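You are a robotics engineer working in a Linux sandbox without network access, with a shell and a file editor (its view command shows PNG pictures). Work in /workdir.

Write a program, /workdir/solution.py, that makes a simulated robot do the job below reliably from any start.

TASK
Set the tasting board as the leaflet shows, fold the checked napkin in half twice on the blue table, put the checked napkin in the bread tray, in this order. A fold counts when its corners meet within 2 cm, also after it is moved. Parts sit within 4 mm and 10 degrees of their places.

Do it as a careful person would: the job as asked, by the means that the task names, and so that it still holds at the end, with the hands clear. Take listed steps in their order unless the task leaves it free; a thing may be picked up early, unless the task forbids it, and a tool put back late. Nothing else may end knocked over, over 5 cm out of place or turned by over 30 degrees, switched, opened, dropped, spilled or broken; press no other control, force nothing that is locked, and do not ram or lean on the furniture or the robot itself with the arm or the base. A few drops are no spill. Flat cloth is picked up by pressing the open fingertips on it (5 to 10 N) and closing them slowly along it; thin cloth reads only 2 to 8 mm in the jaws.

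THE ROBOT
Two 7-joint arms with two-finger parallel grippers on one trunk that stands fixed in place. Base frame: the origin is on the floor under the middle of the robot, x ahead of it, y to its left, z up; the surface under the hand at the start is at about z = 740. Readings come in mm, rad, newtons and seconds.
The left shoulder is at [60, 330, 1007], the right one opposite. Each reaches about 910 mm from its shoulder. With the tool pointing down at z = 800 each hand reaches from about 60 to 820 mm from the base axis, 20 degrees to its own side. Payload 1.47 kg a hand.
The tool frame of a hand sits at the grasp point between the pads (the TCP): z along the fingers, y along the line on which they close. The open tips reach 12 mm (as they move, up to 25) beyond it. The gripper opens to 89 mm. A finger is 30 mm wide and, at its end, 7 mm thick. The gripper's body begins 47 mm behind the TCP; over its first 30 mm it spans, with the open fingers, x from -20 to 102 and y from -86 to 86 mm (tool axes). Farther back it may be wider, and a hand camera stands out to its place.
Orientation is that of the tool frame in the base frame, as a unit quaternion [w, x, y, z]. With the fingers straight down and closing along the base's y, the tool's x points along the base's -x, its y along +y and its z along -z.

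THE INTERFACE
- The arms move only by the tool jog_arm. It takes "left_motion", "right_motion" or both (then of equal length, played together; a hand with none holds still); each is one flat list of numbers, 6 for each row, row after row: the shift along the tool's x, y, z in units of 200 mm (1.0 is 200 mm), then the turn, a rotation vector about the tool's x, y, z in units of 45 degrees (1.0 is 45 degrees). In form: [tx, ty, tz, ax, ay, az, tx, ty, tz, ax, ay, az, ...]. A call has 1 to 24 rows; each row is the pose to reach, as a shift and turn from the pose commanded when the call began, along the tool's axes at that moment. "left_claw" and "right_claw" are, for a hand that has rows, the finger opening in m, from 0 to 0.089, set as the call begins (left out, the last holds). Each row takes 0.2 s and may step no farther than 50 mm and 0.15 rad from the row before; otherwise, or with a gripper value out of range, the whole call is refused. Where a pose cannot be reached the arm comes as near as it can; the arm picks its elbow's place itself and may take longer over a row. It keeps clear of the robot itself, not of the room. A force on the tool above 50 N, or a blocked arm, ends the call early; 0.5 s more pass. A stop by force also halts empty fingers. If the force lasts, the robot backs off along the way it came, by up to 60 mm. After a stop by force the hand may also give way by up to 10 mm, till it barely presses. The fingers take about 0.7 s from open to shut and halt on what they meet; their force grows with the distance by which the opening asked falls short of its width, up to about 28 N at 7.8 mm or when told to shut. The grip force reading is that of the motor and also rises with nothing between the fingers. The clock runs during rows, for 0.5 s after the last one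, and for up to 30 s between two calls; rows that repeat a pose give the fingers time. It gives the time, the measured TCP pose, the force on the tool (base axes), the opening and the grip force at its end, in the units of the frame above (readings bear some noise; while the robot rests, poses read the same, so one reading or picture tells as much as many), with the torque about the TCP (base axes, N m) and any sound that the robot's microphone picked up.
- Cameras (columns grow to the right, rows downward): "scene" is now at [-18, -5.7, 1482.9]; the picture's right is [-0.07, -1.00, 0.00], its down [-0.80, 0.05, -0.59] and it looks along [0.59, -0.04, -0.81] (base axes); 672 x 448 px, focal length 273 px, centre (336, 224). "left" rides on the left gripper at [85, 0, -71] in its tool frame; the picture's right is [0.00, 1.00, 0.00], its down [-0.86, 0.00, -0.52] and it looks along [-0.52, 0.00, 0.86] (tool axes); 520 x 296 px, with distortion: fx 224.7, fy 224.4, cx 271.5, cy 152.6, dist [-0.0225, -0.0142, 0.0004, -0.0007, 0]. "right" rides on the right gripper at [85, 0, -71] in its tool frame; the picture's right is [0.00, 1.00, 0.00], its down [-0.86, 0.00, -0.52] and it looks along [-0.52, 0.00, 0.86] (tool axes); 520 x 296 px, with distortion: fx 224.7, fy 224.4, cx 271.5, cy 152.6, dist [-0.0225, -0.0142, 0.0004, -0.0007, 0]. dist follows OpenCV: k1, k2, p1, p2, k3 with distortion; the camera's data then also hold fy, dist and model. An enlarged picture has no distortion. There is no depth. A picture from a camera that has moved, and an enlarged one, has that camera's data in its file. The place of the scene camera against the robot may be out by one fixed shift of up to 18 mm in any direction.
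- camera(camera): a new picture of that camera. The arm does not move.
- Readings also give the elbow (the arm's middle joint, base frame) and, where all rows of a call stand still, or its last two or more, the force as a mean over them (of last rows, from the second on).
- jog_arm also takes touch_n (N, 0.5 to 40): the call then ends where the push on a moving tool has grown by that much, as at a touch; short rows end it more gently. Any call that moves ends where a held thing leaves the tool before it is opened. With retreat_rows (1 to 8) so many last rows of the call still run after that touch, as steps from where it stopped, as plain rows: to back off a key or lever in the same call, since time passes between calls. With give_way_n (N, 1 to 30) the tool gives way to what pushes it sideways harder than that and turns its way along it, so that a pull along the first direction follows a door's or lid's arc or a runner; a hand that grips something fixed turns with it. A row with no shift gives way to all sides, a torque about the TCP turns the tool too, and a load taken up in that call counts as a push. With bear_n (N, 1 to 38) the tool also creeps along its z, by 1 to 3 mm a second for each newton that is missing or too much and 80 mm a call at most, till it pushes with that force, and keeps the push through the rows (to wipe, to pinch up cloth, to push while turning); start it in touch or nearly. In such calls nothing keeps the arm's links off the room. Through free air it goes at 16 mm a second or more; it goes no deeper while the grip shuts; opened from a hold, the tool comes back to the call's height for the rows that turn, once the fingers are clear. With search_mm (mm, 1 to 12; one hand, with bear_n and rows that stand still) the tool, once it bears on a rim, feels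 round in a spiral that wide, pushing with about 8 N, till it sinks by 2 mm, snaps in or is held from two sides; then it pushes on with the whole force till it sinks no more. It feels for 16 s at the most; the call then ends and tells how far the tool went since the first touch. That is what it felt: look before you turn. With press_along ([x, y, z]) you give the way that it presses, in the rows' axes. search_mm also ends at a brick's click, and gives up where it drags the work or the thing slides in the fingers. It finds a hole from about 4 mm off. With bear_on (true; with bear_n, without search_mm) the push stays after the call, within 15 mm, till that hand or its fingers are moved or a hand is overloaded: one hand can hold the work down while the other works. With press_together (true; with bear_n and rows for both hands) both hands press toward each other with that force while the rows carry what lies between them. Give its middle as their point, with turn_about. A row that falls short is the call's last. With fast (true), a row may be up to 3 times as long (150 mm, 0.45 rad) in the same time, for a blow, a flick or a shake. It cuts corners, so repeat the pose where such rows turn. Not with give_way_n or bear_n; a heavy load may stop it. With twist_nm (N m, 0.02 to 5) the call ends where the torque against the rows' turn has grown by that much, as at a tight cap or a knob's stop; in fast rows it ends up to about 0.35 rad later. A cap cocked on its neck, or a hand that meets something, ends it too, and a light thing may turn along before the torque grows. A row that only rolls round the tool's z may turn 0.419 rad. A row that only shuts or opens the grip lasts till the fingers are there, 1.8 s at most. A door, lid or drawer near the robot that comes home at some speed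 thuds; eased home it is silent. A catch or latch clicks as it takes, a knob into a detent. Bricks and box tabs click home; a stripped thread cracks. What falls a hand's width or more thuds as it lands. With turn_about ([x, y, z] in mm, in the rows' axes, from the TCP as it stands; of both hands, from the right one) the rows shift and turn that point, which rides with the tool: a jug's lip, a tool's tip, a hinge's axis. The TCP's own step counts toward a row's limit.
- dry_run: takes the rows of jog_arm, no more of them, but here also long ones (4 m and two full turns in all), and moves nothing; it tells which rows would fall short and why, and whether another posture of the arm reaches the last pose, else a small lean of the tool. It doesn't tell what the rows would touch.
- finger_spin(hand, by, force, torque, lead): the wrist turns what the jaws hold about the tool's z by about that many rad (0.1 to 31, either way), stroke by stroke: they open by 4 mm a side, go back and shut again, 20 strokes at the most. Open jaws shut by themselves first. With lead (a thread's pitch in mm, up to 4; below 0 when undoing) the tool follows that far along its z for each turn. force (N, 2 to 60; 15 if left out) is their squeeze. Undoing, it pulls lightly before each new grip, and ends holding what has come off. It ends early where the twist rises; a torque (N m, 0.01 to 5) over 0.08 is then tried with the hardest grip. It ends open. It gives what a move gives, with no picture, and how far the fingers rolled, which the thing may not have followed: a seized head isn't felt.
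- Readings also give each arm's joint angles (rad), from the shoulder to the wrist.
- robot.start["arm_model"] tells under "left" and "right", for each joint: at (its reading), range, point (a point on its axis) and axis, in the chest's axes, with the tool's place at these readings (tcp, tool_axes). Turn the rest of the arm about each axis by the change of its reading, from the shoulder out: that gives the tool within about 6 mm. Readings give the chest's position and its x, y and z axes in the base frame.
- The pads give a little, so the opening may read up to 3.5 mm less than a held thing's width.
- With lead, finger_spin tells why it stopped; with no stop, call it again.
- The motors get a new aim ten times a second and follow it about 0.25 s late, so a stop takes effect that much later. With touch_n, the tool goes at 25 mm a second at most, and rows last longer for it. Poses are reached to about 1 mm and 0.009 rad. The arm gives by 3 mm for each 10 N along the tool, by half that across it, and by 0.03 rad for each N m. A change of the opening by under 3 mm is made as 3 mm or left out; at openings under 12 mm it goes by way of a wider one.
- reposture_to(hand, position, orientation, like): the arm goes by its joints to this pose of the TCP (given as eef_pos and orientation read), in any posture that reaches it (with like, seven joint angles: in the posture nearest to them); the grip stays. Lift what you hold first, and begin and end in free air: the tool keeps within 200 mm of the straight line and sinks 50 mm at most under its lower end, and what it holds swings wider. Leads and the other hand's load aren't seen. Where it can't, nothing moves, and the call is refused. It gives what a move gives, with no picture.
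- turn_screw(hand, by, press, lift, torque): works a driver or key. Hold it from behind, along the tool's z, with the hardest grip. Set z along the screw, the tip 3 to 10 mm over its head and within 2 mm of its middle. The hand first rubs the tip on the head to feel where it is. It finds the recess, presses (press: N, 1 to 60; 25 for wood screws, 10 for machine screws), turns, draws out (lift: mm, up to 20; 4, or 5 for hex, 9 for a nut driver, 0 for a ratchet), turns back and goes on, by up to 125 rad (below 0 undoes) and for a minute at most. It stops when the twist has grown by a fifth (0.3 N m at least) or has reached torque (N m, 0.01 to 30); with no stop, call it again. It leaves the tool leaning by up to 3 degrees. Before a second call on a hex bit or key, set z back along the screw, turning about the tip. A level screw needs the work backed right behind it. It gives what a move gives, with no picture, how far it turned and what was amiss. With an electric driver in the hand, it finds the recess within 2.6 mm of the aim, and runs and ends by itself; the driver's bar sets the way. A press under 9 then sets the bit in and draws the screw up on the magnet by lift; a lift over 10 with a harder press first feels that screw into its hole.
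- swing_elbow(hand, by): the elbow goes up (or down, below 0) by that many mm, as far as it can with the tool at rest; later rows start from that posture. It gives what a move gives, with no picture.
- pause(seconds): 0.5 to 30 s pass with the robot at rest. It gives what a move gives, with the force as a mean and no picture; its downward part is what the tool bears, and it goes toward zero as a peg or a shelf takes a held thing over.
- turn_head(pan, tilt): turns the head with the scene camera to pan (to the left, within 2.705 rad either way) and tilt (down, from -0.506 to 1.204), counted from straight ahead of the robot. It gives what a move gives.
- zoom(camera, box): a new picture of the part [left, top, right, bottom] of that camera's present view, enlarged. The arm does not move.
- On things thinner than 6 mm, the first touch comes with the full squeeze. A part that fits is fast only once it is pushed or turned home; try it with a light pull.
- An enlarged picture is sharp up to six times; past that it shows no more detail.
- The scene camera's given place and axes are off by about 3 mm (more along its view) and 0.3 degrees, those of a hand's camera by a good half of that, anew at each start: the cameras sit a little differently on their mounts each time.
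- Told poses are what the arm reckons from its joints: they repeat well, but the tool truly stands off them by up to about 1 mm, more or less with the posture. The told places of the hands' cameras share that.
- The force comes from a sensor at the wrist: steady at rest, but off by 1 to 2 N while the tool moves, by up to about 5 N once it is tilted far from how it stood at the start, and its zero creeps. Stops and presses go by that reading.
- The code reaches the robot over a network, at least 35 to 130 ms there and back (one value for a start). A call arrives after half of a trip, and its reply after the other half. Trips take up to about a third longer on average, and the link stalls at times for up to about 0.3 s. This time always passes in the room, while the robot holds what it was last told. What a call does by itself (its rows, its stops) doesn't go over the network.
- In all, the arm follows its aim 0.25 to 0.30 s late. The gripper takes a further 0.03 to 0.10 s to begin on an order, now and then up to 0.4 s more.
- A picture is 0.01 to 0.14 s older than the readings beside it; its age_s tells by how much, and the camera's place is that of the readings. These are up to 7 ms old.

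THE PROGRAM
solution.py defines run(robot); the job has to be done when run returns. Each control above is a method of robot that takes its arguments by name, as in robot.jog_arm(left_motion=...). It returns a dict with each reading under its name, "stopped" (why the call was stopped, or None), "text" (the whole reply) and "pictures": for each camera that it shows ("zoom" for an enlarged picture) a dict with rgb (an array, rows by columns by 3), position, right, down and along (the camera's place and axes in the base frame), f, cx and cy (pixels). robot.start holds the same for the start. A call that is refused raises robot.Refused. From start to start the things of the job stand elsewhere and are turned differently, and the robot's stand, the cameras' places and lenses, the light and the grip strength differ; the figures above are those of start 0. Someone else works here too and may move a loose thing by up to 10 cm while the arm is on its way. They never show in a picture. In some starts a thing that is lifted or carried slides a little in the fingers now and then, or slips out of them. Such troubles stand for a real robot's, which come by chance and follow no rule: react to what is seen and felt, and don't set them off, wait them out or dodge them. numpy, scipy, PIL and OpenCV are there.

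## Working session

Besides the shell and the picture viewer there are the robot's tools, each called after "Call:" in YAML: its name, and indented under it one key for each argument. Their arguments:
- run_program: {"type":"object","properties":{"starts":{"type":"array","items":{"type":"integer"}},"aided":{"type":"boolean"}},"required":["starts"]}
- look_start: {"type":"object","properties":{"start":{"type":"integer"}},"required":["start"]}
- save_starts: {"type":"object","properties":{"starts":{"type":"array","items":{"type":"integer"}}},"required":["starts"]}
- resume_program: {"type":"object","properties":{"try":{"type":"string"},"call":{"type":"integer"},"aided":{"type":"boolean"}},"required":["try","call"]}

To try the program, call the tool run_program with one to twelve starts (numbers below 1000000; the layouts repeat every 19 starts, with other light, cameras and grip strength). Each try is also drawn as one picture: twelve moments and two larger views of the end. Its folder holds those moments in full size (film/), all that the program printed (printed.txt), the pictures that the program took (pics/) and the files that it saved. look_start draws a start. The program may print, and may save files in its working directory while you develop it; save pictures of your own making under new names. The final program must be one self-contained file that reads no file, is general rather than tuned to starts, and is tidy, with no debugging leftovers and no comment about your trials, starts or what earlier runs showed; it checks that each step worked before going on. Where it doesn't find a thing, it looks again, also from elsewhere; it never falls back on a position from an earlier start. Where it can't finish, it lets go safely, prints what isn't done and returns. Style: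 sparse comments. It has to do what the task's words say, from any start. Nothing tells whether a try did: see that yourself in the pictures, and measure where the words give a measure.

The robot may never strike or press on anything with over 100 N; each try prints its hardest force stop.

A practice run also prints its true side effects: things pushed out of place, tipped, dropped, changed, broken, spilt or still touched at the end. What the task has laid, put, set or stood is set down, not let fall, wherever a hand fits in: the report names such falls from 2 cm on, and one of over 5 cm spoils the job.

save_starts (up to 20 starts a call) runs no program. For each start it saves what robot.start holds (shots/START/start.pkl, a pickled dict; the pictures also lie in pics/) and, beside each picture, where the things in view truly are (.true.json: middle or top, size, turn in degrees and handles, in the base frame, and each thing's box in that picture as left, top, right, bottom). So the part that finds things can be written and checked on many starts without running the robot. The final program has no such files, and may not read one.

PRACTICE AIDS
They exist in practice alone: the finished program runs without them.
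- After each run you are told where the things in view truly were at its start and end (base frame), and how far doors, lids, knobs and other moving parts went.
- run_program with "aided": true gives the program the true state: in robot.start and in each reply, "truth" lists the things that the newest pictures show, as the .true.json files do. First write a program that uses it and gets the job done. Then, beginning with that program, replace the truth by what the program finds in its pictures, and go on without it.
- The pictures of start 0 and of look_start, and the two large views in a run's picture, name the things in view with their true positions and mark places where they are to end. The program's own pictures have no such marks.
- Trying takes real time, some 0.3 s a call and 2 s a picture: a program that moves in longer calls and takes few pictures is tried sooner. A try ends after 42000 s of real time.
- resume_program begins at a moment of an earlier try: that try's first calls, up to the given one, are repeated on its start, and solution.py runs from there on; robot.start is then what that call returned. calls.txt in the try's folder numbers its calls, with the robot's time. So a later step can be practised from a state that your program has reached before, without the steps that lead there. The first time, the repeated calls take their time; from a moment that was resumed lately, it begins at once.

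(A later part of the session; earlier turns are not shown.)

```bash
cd /workdir && cat mk.sh && wc -l src/*.py dev/m_*.py && cat src/core.py
```

```text
#!/bin/bash
cd /workdir; cat "$@" > solution.py; rm -f /tmp/variant_*; python3 -m py_compile solution.py
  444 src/board.py
  241 src/cloth.py
  347 src/core.py
  309 src/sight.py
   31 dev/m_board.py
   28 dev/m_cloth.py
   20 dev/m_flat.py
   16 dev/m_flat2.py
   12 dev/m_park.py
 1448 total
"""Set the tasting board, fold the napkin in half twice and put it in the bread tray.

Lengths are in mm and angles in rad, in the base frame.
"""
import itertools
import math

import cv2
import numpy as np
from scipy import ndimage, sparse
from scipy.sparse.csgraph import dijkstra
from scipy.spatial.transform import Rotation

PI = math.pi
X, Y, UP = np.eye(3)
HANDS = ("left", "right")
TABLE = 740.0
SHOULDERS = {"left": np.array([60.0, 330.0, 1007.0]), "right": np.array([60.0, -330.0, 1007.0])}
ELBOW_OUT = [-0.25, -0.55, -0.6, 2.48, -0.33, 1.15]


class Failed(Exception):
    """A step that could not be done."""


# ---------------------------------------------------------------- geometry

def unit(v):
    v = np.array(v, float)
    return v / np.linalg.norm(v)


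def heading(angle):
    return np.array([math.cos(angle), math.sin(angle), 0.0])


def bearing(v):
    return math.atan2(v[1], v[0])


def at_height(p, z):
    return np.array([p[0], p[1], z], float)


def apart(p, q):
    return np.linalg.norm(np.asarray(p)[..., :2] - np.asarray(q)[..., :2], axis=-1)


def wrap(angle, near=0.0, period=2 * PI):
    return near + (angle - near + period / 2) % period - period / 2


def pose(p, yaw, lean=(0.0, 0.0)):
    """Tool pose: place, turn about the vertical and the way in which the fingertips swing.

    At yaw 0 the jaws close along y and the hand's camera is on the robot's side.
    """
    return np.array([p[0], p[1], p[2], yaw, lean[0], lean[1]], float)


def shifted(P, offset):
    return P + np.r_[offset, np.zeros(6 - len(offset))]


def axes(P):
    tilt = Rotation.from_rotvec([P[5], -P[4], 0.0])
    return (tilt * Rotation.from_rotvec([0.0, 0.0, P[3]])).as_matrix() @ np.diag([-1.0, 1.0, -1.0])


def tip_reach(opening):
    """How far the fingertips stand beyond the TCP."""
    return float(np.interp(opening, [0, 10, 20, 30, 40, 50, 60, 70, 89],
                           [24.6, 25.2, 25.3, 25.0, 24.3, 23.2, 21.4, 19.0, 12.5]))


def middle_yaw(p):
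    """The yaw in the middle of the right wrist's range at p."""
    return PI + 0.2 + bearing(p[:3] - SHOULDERS["right"])


def wrist_yaw(yaw, p):
    return wrap(yaw, middle_yaw(p))


def within_reach(hand, p, yaw, below=0.0):
    """The pose with the point `below` the TCP at p, leaning outward as far as the reach demands."""
    out = at_height(p - SHOULDERS[hand], 0)
    for lean in span(0, 0.4, 0.005):
        P = pose(p, yaw, lean * unit(out)[:2])
        down = axes(P)[:, 2]
        wrist = p - (below + 247) * down - 76 * (unit(out) * math.cos(lean) + UP * math.sin(lean))
        if np.linalg.norm(wrist - SHOULDERS[hand]) < 632:
            break
    return shifted(P, -below * down)


# ---------------------------------------------------------------- pictures

class View:
    """A picture with its camera's place, corrected by `shift`."""

    def __init__(self, picture, shift=0.0):
        self.rgb = np.asarray(picture["rgb"], np.float32)
        self.eye = np.array(picture["position"], float) + shift
        self.axes = np.array([picture[k] for k in ("right", "down", "along")], float)
        self.focus = np.array([picture["f"], picture.get("fy") or picture["f"]], float)
        self.centre = np.array([picture["cx"], picture["cy"]], float)
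        self.dist = picture.get("dist")

    def project(self, points):
        d = (np.asarray(points, float) - self.eye) @ self.axes.T
        x, y = np.moveaxis(d[..., :2] / np.maximum(d[..., 2:], 1e-3), -1, 0)
        if self.dist is not None:
            k1, k2, p1, p2, k3 = self.dist
            r2 = np.minimum(x * x + y * y, 2.5)
            k = 1 + r2 * (k1 + r2 * (k2 + r2 * k3))
            x, y = (x * k + 2 * p1 * x * y + p2 * (r2 + 2 * x * x),
                    y * k + p1 * (r2 + 2 * y * y) + 2 * p2 * x * y)
        return np.stack([x, y], -1) * self.focus + self.centre

    def at_height(self, p, z):
        """The point at height z that is seen in the same direction as p."""
        return self.eye + (p - self.eye) * (z - self.eye[2]) / (p[..., 2:] - self.eye[2])

    def sees(self, points, margin=1.0):
        uv = self.project(points)
        return np.all((uv >= margin) & (uv <= np.array(self.rgb.shape[1::-1]) - margin), -1)

    def sample(self, points, image=None):
        """What the picture shows at a two-dimensional array of points; zero outside it."""
        uv = np.clip(self.project(points) - 0.5, -9, 9999).astype(np.float32)
        return cv2.remap(self.rgb if image is None else image, uv[..., 0], uv[..., 1], cv2.INTER_LINEAR)


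def grid(origin, u, us, v, vs):
    """Points origin + u * us[i] + v * vs[j], indexed [i, j]."""
    return origin + np.asarray(us)[:, None, None] * u + np.asarray(vs)[None, :, None] * v


def span(low, high, step=1.0):
    return np.arange(low, high + step / 2, step)


def peak(values):
    """Fractional index of the largest value."""
    i = int(np.argmax(values))
    if 0 < i < len(values) - 1:
        a, b, c = values[i - 1:i + 2]
        if a - 2 * b + c < 0:
            return i + 0.5 * (a - c) / (a - 2 * b + c)
    return float(i)


def robust_solve(A, b, scale):
    """Least squares that discounts rows which are off by more than `scale`."""
    w = np.ones(len(b))
    for s in scale * np.array([8, 4, 2, 1, 1, 1]):
        x = np.linalg.lstsq(A * w[:, None], b * w, rcond=None)[0]
        w = 1 / (1 + ((A @ x - b) / s) ** 2)
    return x, np.abs(A @ x - b) < scale


def channels(rgb):
    return np.moveaxis(rgb + 3, -1, 0)


def fingertip_shift(view, tcp, tool, opening):
    """Error of a hand camera's told place, in tool axes, from the outline of the open pads."""
    half, tip = opening / 2, tip_reach(opening)
    marks = []
    for s in (-1, 1):
        marks += [([x, s * half, tip], [0, -s, 0]) for x in span(-10, 10, 2)]
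        marks += [([-15, s * half, tip - z], [-1, 0, 0]) for z in span(6, 26, 2)]
        marks += [([14.1, s * (half + y), tip - 0.9], [0.7, 0, 0.7]) for y in span(2.5, 5.5, 0.5)]
    points = tcp + np.array([m[0] for m in marks]) @ tool.T
    outward = np.array([m[1] for m in marks], float)
    light = np.log(view.rgb.max(2) + 8)
    shift = np.zeros(3)
    for reach in (7.0, 2.0):
        steps = span(-reach, reach, 0.1)
        base = points - tool @ shift
        lines = base[:, None] + steps[None, :, None] * (outward @ tool.T)[:, None]
        rise = ndimage.gaussian_filter1d(view.sample(lines, light), 4, axis=1, order=1)
        found = np.array([peak(r) for r in rise]) * 0.1 - reach
        along = np.array([[1, 0, 0] if n[1] else [0, 1, 0] if n[2] else [0, 0, 1] for n in outward])
        normals = np.cross(along, (base - view.eye) @ tool)
        normals /= np.linalg.norm(normals, axis=1, keepdims=True)
        change, good = robust_solve(normals, -found * (normals * outward).sum(1), 0.25)
        shift += change
    return shift, good.mean()


def colour_gain(rgb):
    """Channel gains that take out a camera's colour cast, with the blue table as the reference."""
    pixels = np.asarray(rgb, np.float32).reshape(-1, 3)
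    blue = pixels[(pixels[:, 2] > 1.35 * pixels[:, 0] + 5) & (pixels[:, 2] > pixels[:, 1] + 5)]
    if len(blue) < 500:
        return np.ones(3, np.float32)
    return np.array([40, 52, 72], np.float32) / np.maximum(np.median(blue, 0), 5)


# ---------------------------------------------------------------- the robot

class Arms:
    """Moves the hands by poses in the base frame and takes calibrated pictures."""

    def __init__(self, robot):
        self.robot = robot
        self.last = robot.start
        self.yaw = {h: PI + s * self.last[h + "_joint angles"][6] for h, s in zip(HANDS, (1, -1))}
        self.lens = {c: self.last["pictures"][c] for c in HANDS + ("scene",)}
        self.gain = {c: colour_gain(p["rgb"]) for c, p in self.lens.items()}
        self.shift = {c: np.zeros(3) for c in self.lens}
        self.mount = {}
        for h in HANDS:
            view, tool = View(self.lens[h]), self.tool(h)
            self.mount[h] = ((view.eye - self.tcp(h)) @ tool, view.axes @ tool)

    def tcp(self, hand):
        return np.array(self.last[hand + "_eef_pos"], float)

    def tool(self, hand):
        w, x, y, z = self.last[hand + "_orientation"]
        return Rotation.from_quat([x, y, z, w]).as_matrix()

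    def width(self, hand):
        return self.last[hand + "_width"]

    def force(self, hand):
        return np.array(self.last[hand + "_wrist_force"], float)

    def torque(self, hand):
        return np.array(self.last[hand + "_ft_torque"], float) * 1000

    def pose(self, hand):
        tool = self.tool(hand)
        down = tool[:, 2]
        lean = down[:2] * math.acos(np.clip(-down[2], -1, 1)) / max(math.hypot(*down[:2]), 1e-9)
        upright = Rotation.from_rotvec([-lean[1], lean[0], 0]).apply(-tool[:, 0])
        self.yaw[hand] = wrap(bearing(upright), self.yaw[hand])
        return pose(self.tcp(hand), self.yaw[hand], lean)

    def rows(self, hand, path):
        tcp, tool = self.tcp(hand), self.tool(hand)
        rows = [np.r_[(P[:3] - tcp) @ tool / 200, Rotation.from_matrix(tool.T @ axes(P)).as_rotvec() / (PI / 4)]
                for P in path]
        return [float(v) for v in np.ravel(rows)]

    def play(self, paths, claws=None, **options):
        """Runs equally long paths, a pose for each row. Returns why they were stopped, or None."""
        count = len(next(iter(paths.values())))
        for first in range(0, count, 24):
            call = dict(options)
            for h, path in paths.items():
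                call[h + "_motion"] = self.rows(h, path[first:first + 24])
                if claws and h in claws:
                    call[h + "_claw"] = claws[h] / 1000
            self.last = self.robot.jog_arm(**call)
            for h, path in paths.items():
                goal = path[first:first + 24][-1]
                reached = np.linalg.norm(self.tcp(h) - goal[:3]) < 12
                if reached:
                    self.yaw[h] = goal[3]
                self.pose(h)
                if not (reached or options or self.last["stopped"]):
                    raise Failed(f"the {h} arm does not reach {goal[:3].round()}")
            if self.last["stopped"]:
                if not options:
                    raise Failed(f"an arm was stopped: {self.last['stopped']}")
                return self.last["stopped"]
        return None

    def follow(self, routes, claws=None, step=40.0, rest=0, **options):
        """Takes the hands together through their waypoints, then waits for `rest` rows."""
        now = {h: self.pose(h) for h in routes}
        paths = {h: [] for h in routes}
        for goals in zip(*routes.values()):
            change = {h: g - now[h] for h, g in zip(routes, goals)}
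            count = max(math.ceil(max(np.linalg.norm(c[:3]) / step, (abs(c[3]) + np.linalg.norm(c[4:])) / 0.13, 1))
                        for c in change.values())
            for h, c in change.items():
                paths[h] += [now[h] + c * i / count for i in range(1, count + 1)]
                now[h] = now[h] + c
        return self.play({h: p + p[-1:] * rest for h, p in paths.items()}, claws, **options)

    def move(self, goals, claws=None, **options):
        return self.follow({h: [g] for h, g in goals.items()}, claws, **options)

    def shift_by(self, hands, offset, claws=None, **options):
        return self.move({h: shifted(self.pose(h), offset) for h in hands}, claws, **options)

    def grip(self, claws, rest=3):
        self.shift_by(claws, [0, 0, 0], claws, rest=rest)

    def park(self, hands=HANDS, yaws=None):
        """Takes the hands up and to the sides, out of the scene camera's way."""
        routes = {}
        for h in hands:
            now = self.pose(h)
            aside = pose([260, 600 if h == "left" else -600, 960], (yaws or {}).get(h, PI))
            routes[h] = [pose(at_height(now, max(now[2], 900)), now[3]), aside]
        self.follow(routes)
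        for h in hands:
            joints = list(self.last[h + "_joint angles"])
            if abs(joints[0] - ELBOW_OUT[0]) > 0.3:
                self.last = self.robot.reposture_to(hand=h, position=self.last[h + "_eef_pos"], like=ELBOW_OUT + joints[6:],
                                                    orientation=self.last[h + "_orientation"])

    def look(self, camera, around=None, radius=0.0, tiles=1):
        """A picture; if `around` is given, enlarged to what lies within `radius` of those points."""
        guess = View(self.lens[camera], self.shift[camera])
        if camera in HANDS:
            place, turn = self.mount[camera]
            guess.eye = self.tcp(camera) + self.tool(camera) @ (place + self.shift[camera])
            guess.axes = turn @ self.tool(camera).T
        if around is None:
            picture = self.robot.camera(camera=camera)["pictures"][camera]
        else:
            square = np.reshape(around, (-1, 1, 3)) + radius * np.array([X + Y, X - Y, Y - X, -X - Y])
            size = np.array(guess.rgb.shape[1::-1])
            uv = np.clip(guess.project(square).reshape(-1, 2), 0, size)
            share = np.clip((np.ptp(uv, axis=0) / size).max(), 1 / 6, 1) / tiles
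            grain = math.gcd(*size) if tiles > 1 else size[0]
            tile = np.round(size * math.ceil(share * grain) / grain)
            first = np.clip((uv.min(0) + uv.max(0) - tile * tiles) // 2, 0, size - tile * tiles)
            boxes = [[np.r_[first + tile * [i, j], first + tile * [i + 1, j + 1]].astype(int).tolist()
                      for i in range(tiles)] for j in range(tiles)]
            parts = [[self.robot.zoom(camera=camera, box=b)["pictures"]["zoom"] for b in row] for row in boxes]
            picture = dict(parts[0][0], rgb=np.vstack([np.hstack([p["rgb"] for p in row]) for row in parts]))
        view = View(picture, self.tool(camera) @ self.shift[camera] if camera in HANDS else self.shift[camera])
        view.rgb *= self.gain[camera]
        return view

    def calibrate_hand(self, hand):
        """Ties a hand's camera to its fingertips; the jaws are open and over the table."""
        tips = self.tcp(hand) + np.array([[0, s * 45, 0] for s in (-1, 1)]) @ self.tool(hand).T
        self.shift[hand] = np.zeros(3)
        shift, share = fingertip_shift(self.look(hand, tips, 22), self.tcp(hand), self.tool(hand), self.width(hand))
        if share > 0.4 and np.linalg.norm(shift) < 12:
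            self.shift[hand] = shift

    def calibrate_scene(self, view, seen, true):
        """Corrects the scene camera's place by points that a hand's camera has measured too."""
        rays = [unit(p - view.eye) for p in seen]
        A = np.vstack([np.eye(3) - np.outer(r, r) for r in rays] + [0.03 * np.eye(3)])
        b = np.concatenate([(np.eye(3) - np.outer(r, r)) @ (p - view.eye) for r, p in zip(rays, true)] + [np.zeros(3)])
        self.shift["scene"] = view.eye + robust_solve(A, b, 1.5)[0] - self.lens["scene"]["position"]
```

```bash
cd /workdir && cat src/board.py
```

```text
# ---------------------------------------------------------------- setting the board

R = "right"
CLEAR = 915.0


def low_route(survey, start, goal, obstacles, wary=2.5):
    """Points for the foot of a carried thing: low, and over bare table if it can be, so that a slip does no harm.

    An obstacle is a middle, the distance to keep from it and the height of its top.
    """
    cells, bare = survey.points[::5, ::5], survey.bare[::5, ::5]
    raised = (survey.board.distance(cells) < 35) | (bare < 22) & (apart(cells, start) > 70)
    height = np.where(raised, BOARD_TOP, TABLE)
    for centre, radius, top in obstacles:
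        near = apart(cells, centre) < min(radius, apart(centre, start) - 8, apart(centre, goal) - 8)
        height[near] = np.maximum(height[near], top)
    cost = 1 + wary * np.clip(1 - bare / 45, 0, 1) + np.maximum(height - BOARD_TOP, 0) / 8 + survey.leaflet[::5, ::5]
    index = np.arange(cost.size).reshape(cost.shape)
    links = [(index[1:-1, 1:-1].ravel(), np.roll(index, (i, j), (0, 1))[1:-1, 1:-1].ravel(), math.hypot(i, j))
             for i, j in itertools.product((-1, 0, 1), repeat=2) if i or j]
    a, b, w = (np.concatenate(v) for v in zip(*[(a, b, d * cost.ravel()[b]) for a, b, d in links]))
    cells = cells.reshape(-1, 3)
    first, last = (np.argmin(np.linalg.norm((cells - p)[:, :2], axis=1)) for p in (start, goal))
    before = dijkstra(sparse.csr_matrix((w, (a, b)), (cost.size,) * 2), indices=first, return_predecessors=True)[1]
    chain = [last]
    while before[chain[0]] >= 0:
        chain.insert(0, before[chain[0]])
    route = np.vstack([start, start, cells[chain[1:-1]], goal, goal])
    route[1:-1] = ndimage.uniform_filter1d(route, 3, axis=0)[1:-1]
    route[:, 2] = ndimage.maximum_filter1d(height.ravel()[[first, first, *chain[1:-1], last, last]], 5) + 14
    return route


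def carry_along(arms, route, yaw, below, turn_at=0):
    """Takes the point `below` the TCP along the route, turning to `yaw` at one of its points."""
    before = arms.pose(R)[3]
    poses = [within_reach(R, p, before, below) for p in route[:turn_at + 1]]
    arms.follow({R: poses + [within_reach(R, p, yaw, below) for p in route[turn_at:]]}, step=15)


def settle(arms, goal, below=0.0):
    """Goes to a pose, and on till the readings put the point `below` the TCP in its place."""
    arms.move({R: goal}, rest=1)
    for _ in range(3):
        error = goal[:3] - arms.tcp(R) + below * (axes(goal) - arms.tool(R))[:, 2]
        if np.linalg.norm(error) < 0.25:
            break
        arms.shift_by([R], error, rest=1)


def rise(arms):
    arms.move({R: within_reach(R, at_height(arms.tcp(R), max(CLEAR, arms.tcp(R)[2])), arms.pose(R)[3])})


def travel(arms, p, yaw, opening):
    rise(arms)
    arms.move({R: within_reach(R, at_height(p, CLEAR), yaw)}, {R: opening})


def camera_room(survey, p, yaw):
    """How far the hand's camera keeps from the leaflet, and the wrist from its stop; negative if they do not."""
    housing = [p - 105 * heading(yaw) + s * heading(yaw + PI / 2) for s in (-35, 35)]
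    return min(15 - survey.value(survey.leaflet, housing).max() / 2, 100 * (2.75 - abs(wrap(yaw - middle_yaw(p)))))


def board_yaw(survey, p):
    """The yaw at which the jaws close across the board at p."""
    yaws = [wrist_yaw(survey.board.angle + a, p) for a in (0, PI)]
    return max(yaws, key=lambda yaw: camera_room(survey, p, yaw) + math.cos(yaw) - 0.7 * math.sin(yaw))


def refit_board(arms, view, board, wells, slots):
    """The board by the part of the hand's picture that lies above the fingers; None if it is not there."""
    view.rgb = view.rgb[:int(view.project(arms.tcp(R) + arms.tool(R) @ [15, 0, 25])[1])]
    board, count = board.fitted(view, (8, 3, 2), wells, slots)
    return board if count >= 20 else None


def press_down(arms, goal, depth, below):
    """Lowers what is held from `goal` till it bears. Returns the depth still missing and where it bears."""
    settle(arms, goal, below)
    force, torque = arms.force(R), arms.torque(R)
    arms.shift_by([R], (depth + 8) * axes(goal)[:, 2], touch_n=2.5, step=4)
    arms.shift_by([R], [0, 0, 0], rest=4, bear_n=4)
    force, torque = arms.force(R) - force, arms.torque(R) - torque
    contact = (np.cross(UP, torque) - below * at_height(force, 0)) / max(force[2], 1)
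    return depth - (goal[2] - arms.tcp(R)[2]), contact


def back_up(arms, z):
    arms.move({R: shifted(arms.pose(R), (z - arms.tcp(R)[2]) * UP)}, step=6)


def glass_yaw(survey, glass, wanted):
    """The yaw nearest to `wanted` at which the open fingers and the camera have room at this glass."""
    others = [(g, 28) for g in survey.glasses if apart(g, glass) > 30]
    others += [(top + u * heading(angle), 4) for top, angle in survey.cards.values() for u in (-20, 0, 20)]

    def room(yaw):
        gaps = [math.hypot(max(abs((p - glass) @ heading(yaw)) - 15, 0),
                           max(abs((p - glass) @ heading(yaw + PI / 2)) - 50, 0)) - r for p, r in others]
        return min(gaps + [camera_room(survey, glass, yaw), 8])

    return max((wrist_yaw(wanted + a, glass) for a in span(-PI, PI, PI / 18)),
               key=lambda yaw: room(yaw) - 0.5 * abs(yaw - wanted))


def pick_glass(arms, rim, yaw):
    """Grips the glass from above. Returns its rim's middle."""
    travel(arms, rim, yaw, 72)
    for _ in range(3):
        arms.move({R: within_reach(R, rim + 50 * UP, yaw)}, rest=1)
        view = arms.look(R, rim, 50)
        rims = [r for z in (TABLE, SEAT, BOARD_TOP) for r in find_rims(view, at_height(rim, z + RIM_HEIGHT), 20)]
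        rim = fit_rim(view, max(rims, key=lambda r: r[0])[1]) if rims else None
        if rim is None:
            break
        if apart(rim, arms.tcp(R)) < 5:
            arms.move({R: within_reach(R, rim + 30 * UP, yaw)})
            if arms.move({R: within_reach(R, rim - 5 * UP, yaw)}, touch_n=4):
                break
            arms.grip({R: 42})
            if 46 < arms.width(R) < 57:
                return rim
            arms.grip({R: 72})
            break
    raise Failed("the glass is not where it was")


def rim_in_hand(arms, view, expected):
    """The middle of the held glass's rim in tool axes."""
    for slid in (0, 8, 16):
        rim = fit_rim(view, arms.tcp(R) + arms.tool(R) @ (expected + slid * UP), 7, 0)
        if rim is not None and arms.width(R) > 46:
            return (rim - arms.tcp(R)) @ arms.tool(R)
    raise Failed("the glass is not in the hand")


def seat_glass(arms, goal, below):
    """Lowers the held glass into the well under it, moving away from wherever it bears on the rim."""
    for _ in range(7):
        missing, contact = press_down(arms, goal, BOARD_TOP + 4 - SEAT, below)
        if missing < 2:
            return
        back_up(arms, goal[2])
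        goal = shifted(goal, -unit(contact) * (1.5 if missing < 8 else 2.5))
    raise Failed("the glass does not go into its well")


def place_glass(arms, survey, filled):
    """Stands one more glass in a well. Returns the number of that well."""
    board = survey.board
    empty = [k for k in range(4) if k not in filled]
    survey.search(arms, lambda: survey.loose_glasses(filled))
    loose = survey.loose_glasses(filled)
    glass, k = min(itertools.product(loose, empty), key=lambda pair: apart(pair[0], board.wells[pair[1]]))
    yaw = board_yaw(survey, board.wells[k])
    rim = pick_glass(arms, glass, glass_yaw(survey, glass, yaw))
    gripped = (rim - arms.tcp(R)) @ arms.tool(R)
    first_seen = rim_in_hand(arms, arms.look(R), gripped)
    others = [g for g in loose if g is not glass] + [board.wells[j] for j in filled]
    obstacles = [(g, 80, SEAT + 90) for g in others]
    obstacles += [(top + u * heading(angle), 44, top[2]) for top, angle in survey.cards.values() for u in (-20, 0, 20)]
    route = low_route(survey, rim, board.wells[k], obstacles)
    edge = max(1, int(np.argmax([board.distance(p) < 60 for p in route])))
    held, way_back = gripped, route[:0]
    try:
        for leg in (route[:edge], route[edge:]):
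            room = [min([apart(p, g) for g in others] + [80]) for p in leg]
            carry_along(arms, leg, yaw, held[2] + RIM_HEIGHT, int(np.argmax(room)))
            way_back = np.vstack([leg[::-1], way_back])
            arms.shift_by([R], [0, 0, 0])
            view = arms.look(R)
            held = gripped + rim_in_hand(arms, view, first_seen) - first_seen
            seen = refit_board(arms, view, board, empty, range(4))
            board = seen or board
        if not seen:
            raise Failed("the board is not where it was")
        below = held[2] + RIM_HEIGHT
        goal = within_reach(R, board.wells[k] + 4 * UP + held[0] * heading(yaw), wrap(board.angle, yaw, PI), below)
        seat_glass(arms, goal, below)
    except Failed:
        if len(way_back) and arms.width(R) > 46:
            carry_along(arms, way_back, arms.pose(R)[3], held[2] + RIM_HEIGHT)
        raise
    arms.grip({R: 66})
    arms.move({R: shifted(arms.pose(R), 62 * UP)}, rest=1)
    expected = at_height(board.wells[k], SEAT + RIM_HEIGHT)
    rim = fit_rim(arms.look(R, expected, 40), expected, 7, 5)
    if rim is None or np.linalg.norm(rim - expected) > 4.5:
        raise Failed("the glass does not stand in its well")
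    return k


def hand_room(survey, route, yaw):
    """How far the hand's body keeps from the glasses and the leaflet while the fingertips are on the table."""
    offsets = np.reshape(survey.board.wells, (-1, 1, 3)) - route
    gaps = np.hypot(np.maximum(np.abs(offsets @ heading(yaw) + 41) - 61, 0),
                    np.maximum(np.abs(offsets @ heading(yaw + PI / 2)) - 55, 0))
    return min(gaps.min() - 28, *(camera_room(survey, p, yaw) + 5 for p in route))


def roomy_yaw(survey, route, yaws):
    return max((wrist_yaw(yaw, route[0]) for yaw in yaws),
               key=lambda yaw: min(hand_room(survey, np.array(route), yaw), 15) - abs(yaw - PI))


def clear_spot(survey, colour):
    """A place on the bare table with room for a leaning hand to its left and right."""
    cells, bare = survey.points[::5, ::5], survey.bare[::5, ::5]
    bare = np.where(apart(cells, survey.cards[colour][0]) < 60, np.maximum(bare, 30), bare)
    room = np.minimum(2 * bare, 80)
    for p in [top for c, (top, _) in survey.cards.items() if c != colour] + survey.board.wells + survey.board.slots:
        offset = p - cells
        room = np.minimum(room, np.hypot(offset[..., 0], offset[..., 1] - offset[..., 1].clip(-150, 230)) - 10)
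    return cells.reshape(-1, 3)[np.argmax(room - apart(cells, [480, -300]) / 8)]


def look_at_card(arms, survey, near, colour):
    """The middle of a fallen card as seen from above and, if it lies flat and free, its exact pose."""
    for _ in range(3):
        yaw = roomy_yaw(survey, [near], span(0, 6.2, PI / 12))
        travel(arms, near, yaw, 54)
        arms.move({R: within_reach(R, at_height(near + 40 * heading(yaw), 880), yaw)}, rest=1)
        view = arms.look(R, at_height(near, TABLE), 70)
        face = card_face(view, near, colour)
        if face is None:
            break
        if apart(face.mean(0), near) < 25:
            return face.mean(0), fit_flat_card(view, face, colour)
        near = face.mean(0)
    raise Failed(f"the {colour} card is not where it was")


def route_on_table(survey, start, goal):
    return low_route(survey, start, goal, [(well, 90, SEAT + 90) for well in survey.board.wells], wary=30)


def drag_card(arms, survey, middle, spot):
    """Draws a fallen card into the open under the shut fingertips."""
    route = route_on_table(survey, middle, spot)
    yaw = roomy_yaw(survey, route, span(0, 6.2, PI / 12))
    travel(arms, middle, yaw, 0)
    arms.move({R: within_reach(R, at_height(middle, SEAT + 95), yaw, 25)})
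    if not arms.move({R: within_reach(R, at_height(middle, TABLE - 5), yaw, 25)}, touch_n=2.5) or arms.tcp(R)[2] > 815:
        raise Failed("the fallen card is out of reach")
    arms.shift_by([R], [0, 0, 0], rest=4, bear_n=4)
    for leg in np.array_split(route, math.ceil(len(route) / 10)):
        z = arms.tcp(R)[2] + 25 * arms.tool(R)[2, 2]
        arms.follow({R: [within_reach(R, at_height(p, z), yaw, 25) for p in leg]}, step=6, bear_n=4)


def grip_edges(arms, goal):
    """Takes a flat card by its side edges with the fingertips on the table."""
    arms.move({R: shifted(goal, 50 * UP)}, {R: 54})
    touch_down(arms, {R: goal})
    arms.shift_by([R], [0, 0, 0], rest=3, bear_n=2)
    arms.shift_by([R], 1.0 * UP)
    arms.grip({R: 36})
    if arms.width(R) < 39:
        raise Failed("the card is not in the hand")


def lay_card_ready(arms, survey, colour):
    """Brings a fallen card to a clear spot, flat and with its top to the left. Returns its pose."""
    near, spot = survey.cards[colour][0], clear_spot(survey, colour)
    for _ in range(6):
        middle, flat = look_at_card(arms, survey, near, colour)
        if flat and apart(middle, spot) < 15 and abs(wrap(flat[1] - PI / 2)) < 0.15:
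            return flat
        yaw = flat and roomy_yaw(survey, [middle], [flat[1], flat[1] + PI])
        if flat and hand_room(survey, middle[None], yaw) > 12:
            travel(arms, middle, yaw, 54)
            grip_edges(arms, fingertips_at(at_height(flat[0], TABLE), yaw, 54))
            height = arms.tcp(R)[2]
            route = route_on_table(survey, middle, spot)
            arms.follow({R: [pose(at_height(p, height + 12), yaw) for p in route]}, step=15)
            arms.move({R: pose(arms.tcp(R), wrist_yaw(yaw + PI / 2 - flat[1], spot))})
            arms.shift_by([R], -14 * UP, touch_n=2.5)
            arms.grip({R: 54})
        else:
            drag_card(arms, survey, middle, spot)
        near = spot
    raise Failed(f"the {colour} card cannot be laid flat")


def stand_card(arms, middle, angle):
    """Takes a flat card with a leaning hand and tips it upright. Returns its top edge and direction."""
    up = heading(angle)
    goal = fingertips_at(at_height(middle, TABLE), angle, 54, -up[:2])
    travel(arms, middle, angle, 54)
    arms.move({R: shifted(goal, 130 * UP)})
    grip_edges(arms, goal)
    now, held = arms.pose(R), (middle - 1.5 * UP - arms.tcp(R)) @ arms.tool(R)
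    turning = [shifted(now, np.r_[0, 0, 0, 0, a * up[:2]]) for a in np.linspace(0, PI / 2, 14)]
    arms.follow({R: [pose(middle + 35 * UP - axes(P) @ held, P[3], P[4:]) for P in turning]}, step=15, rest=2)
    arms.shift_by([R], -20 * UP, touch_n=2, step=3)
    arms.shift_by([R], [0, 0, 0], rest=4, bear_n=2)
    arms.grip({R: 56})
    arms.shift_by([R], 70 * UP, step=15)
    return at_height(middle, TABLE + CARD_HEIGHT), angle - PI / 2


def find_standing_card(arms, top, angle, colour, yaw):
    """Centres the hand over a card. Returns its top edge and direction, or None if it does not stand there."""
    travel(arms, top, yaw, 22)
    for height in (870, 845, 845, 845):
        arms.move({R: within_reach(R, at_height(top, height), wrap(angle, yaw, PI))}, rest=1)
        view = arms.look(R, top, 40)
        face, found = card_face(view, top, colour), fit_card(view, top, angle, colour)
        if not found or face is not None and len(face) > 1100:
            return None
        if height < 870 and apart(found[0], top) < 1.5 and abs(found[1] - angle) < 0.03:
            return found
        top, angle = found
    return None


def pick_card(arms, survey, colour, turn):
    """Grips a card by its faces, standing it up first if it has fallen. Returns the middle of its top edge.

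    A card in the rack is taken with the hand turned by `turn` against it, so that its front stays in front.
    """
    top, angle = survey.cards[colour]
    in_rack = abs(wrap(angle, -PI / 2, PI) + PI / 2) < 0.4
    yaw = wrist_yaw(wrap(angle, -PI / 2, PI) + turn, top) if in_rack else wrap(angle, middle_yaw(top), PI)
    found = find_standing_card(arms, top, angle, colour, yaw)
    if not found:
        top, angle = stand_card(arms, *lay_card_ready(arms, survey, colour))
        found = find_standing_card(arms, top, angle, colour, wrap(angle, middle_yaw(top), PI))
    if found:
        top, yaw = found[0], wrap(found[1], arms.pose(R)[3], PI)
        settle(arms, within_reach(R, top + 36 * UP, yaw))
        if not arms.move({R: within_reach(R, top + 8 * UP, yaw)}, touch_n=4):
            arms.grip({R: 0})
            if 1.2 < arms.width(R) < 5:
                return top
        arms.grip({R: 22})
    raise Failed(f"the {colour} card is not where it was")


def slot_in(arms, goal, depth, below):
    """Lowers the held card into the slot under it, feeling for the slot if it bears on the rim."""
    along, across = heading(goal[3]), heading(goal[3] + PI / 2)
    for u, v in ((0, 0), (0, 0.8), (0, -0.8), (1.3, 0), (-1.3, 0), (1.3, 1), (-1.3, 1), (1.3, -1), (-1.3, -1)):
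        if press_down(arms, shifted(goal, u * along + v * across), depth, below)[0] < 5:
            return
        back_up(arms, goal[2])
    raise Failed("the card does not go into its slot")


def insert_card(arms, board, k, yaw, below):
    """Stands the held card on the wood beside its slot, looks, and moves it over into the slot."""
    arms.move({R: within_reach(R, board.slots[k] + 7 * board.front + 14 * UP, yaw, below)}, rest=1)
    board = refit_board(arms, arms.look(R), board, [], range(k, 4)) or board
    beside = within_reach(R, board.slots[k] + 7 * board.front + 12 * UP, wrap(board.angle, yaw, PI), below)
    below += press_down(arms, beside, 12, below)[0]
    foot, outward = at_height(arms.tcp(R) + below * arms.tool(R)[:, 2], BOARD_TOP), -heading(arms.pose(R)[3])
    try:
        shift, turn = card_to_slot(arms.look(R, foot + 22 * outward, 22), foot, outward, board, k)
        goal = shifted(arms.pose(R), np.r_[shift + 3.5 * UP, turn])
    finally:
        back_up(arms, arms.tcp(R)[2] + 3.5)
    slot_in(arms, goal, BOARD_TOP + 2.5 - SEAT, below)
    return board


def place_card(arms, survey, k):
    """Stands the k-th card in the k-th slot, with the face that was to the front still to the front."""
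    board, colour = survey.board, list(CARDS)[k]
    survey.search(arms, lambda: colour in survey.cards)
    yaw = board_yaw(survey, board.slots[k])
    top = pick_card(arms, survey, colour, yaw - board.angle)
    home, below = arms.pose(R), arms.tcp(R)[2] - top[2] + CARD_HEIGHT
    obstacles = [(well, 56, SEAT + 90) for well in board.wells]
    obstacles += [(p + u * heading(a), 32, SEAT + CARD_HEIGHT) for u in (-20, 0, 20) for p, a in
                  [(s, board.angle) for s in board.slots[:k]] + [survey.cards[c] for c in list(CARDS)[k + 1:] if c in survey.cards]]
    route = low_route(survey, top, board.slots[k] + 7 * board.front, obstacles)
    arms.shift_by([R], 18 * UP, step=6)
    room = [min([apart(p, o[0]) for o in obstacles] + [50]) for p in route]
    carry_along(arms, route, yaw, below, int(np.argmax(room)))
    try:
        board = insert_card(arms, board, k, yaw, below)
    except Failed:
        if arms.width(R) > 1.2:
            carry_along(arms, route[::-1], home[3], below, len(route) - 1 - int(np.argmax(room)))
            slot_in(arms, shifted(home, 17 * UP), 17, below)
            arms.grip({R: 22})
        raise
    arms.grip({R: 13})
    arms.shift_by([R], 44 * UP, rest=1)
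    expected = at_height(board.slots[k], SEAT + CARD_HEIGHT)
    found = fit_card(arms.look(R, expected, 35), expected, board.angle, colour)
    if not found or apart(found[0], expected) > 10:
        raise Failed(f"the {colour} card does not stand in its slot")


def attempt(arms, step, tries=4):
    """Runs a step, and again after a failure."""
    for left in reversed(range(tries)):
        try:
            return step()
        except (Failed, arms.robot.Refused) as problem:
            print(f"{problem}; {'trying again' if left else 'giving up'}")
            make_safe(arms)
            if not left:
                raise Failed(str(problem))


def make_safe(arms):
    """Sets down whatever the hands hold, and raises them."""
    for h in HANDS:
        if arms.last[h + "_grasp_force"] > 8 and arms.width(h) > 1:
            if arms.move({h: shifted(arms.pose(h), (TABLE + 15 - arms.tcp(h)[2]) * UP)}, touch_n=3):
                arms.grip({h: min(arms.width(h) + 14, 89)})
        arms.shift_by([h], max(CLEAR - arms.tcp(h)[2], 0) * UP, give_way_n=25)


def set_board(arms):
    def survey():
        nonlocal board
        seen = Survey(arms, board)
        board = seen.board
        return seen

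    def calibrate():
        seen = survey()
        near = board.centre - 70 * X
        travel(arms, near, wrist_yaw(1.5 * PI, near), 89)
        arms.shift_by([R], [0, 0, 0], rest=3)
        close, count = board.fitted(arms.look(R), (25, 12, 5, 2))
        if count < 60:
            raise Failed("the board is not where it was")
        arms.calibrate_scene(seen.view, board.wells + board.slots, close.wells + close.slots)

    board, filled = None, []
    attempt(arms, calibrate)
    for _ in range(4):
        filled.append(attempt(arms, lambda: place_glass(arms, survey(), filled)))
    for k in range(4):
        attempt(arms, lambda: place_card(arms, survey(), k), 5)
```

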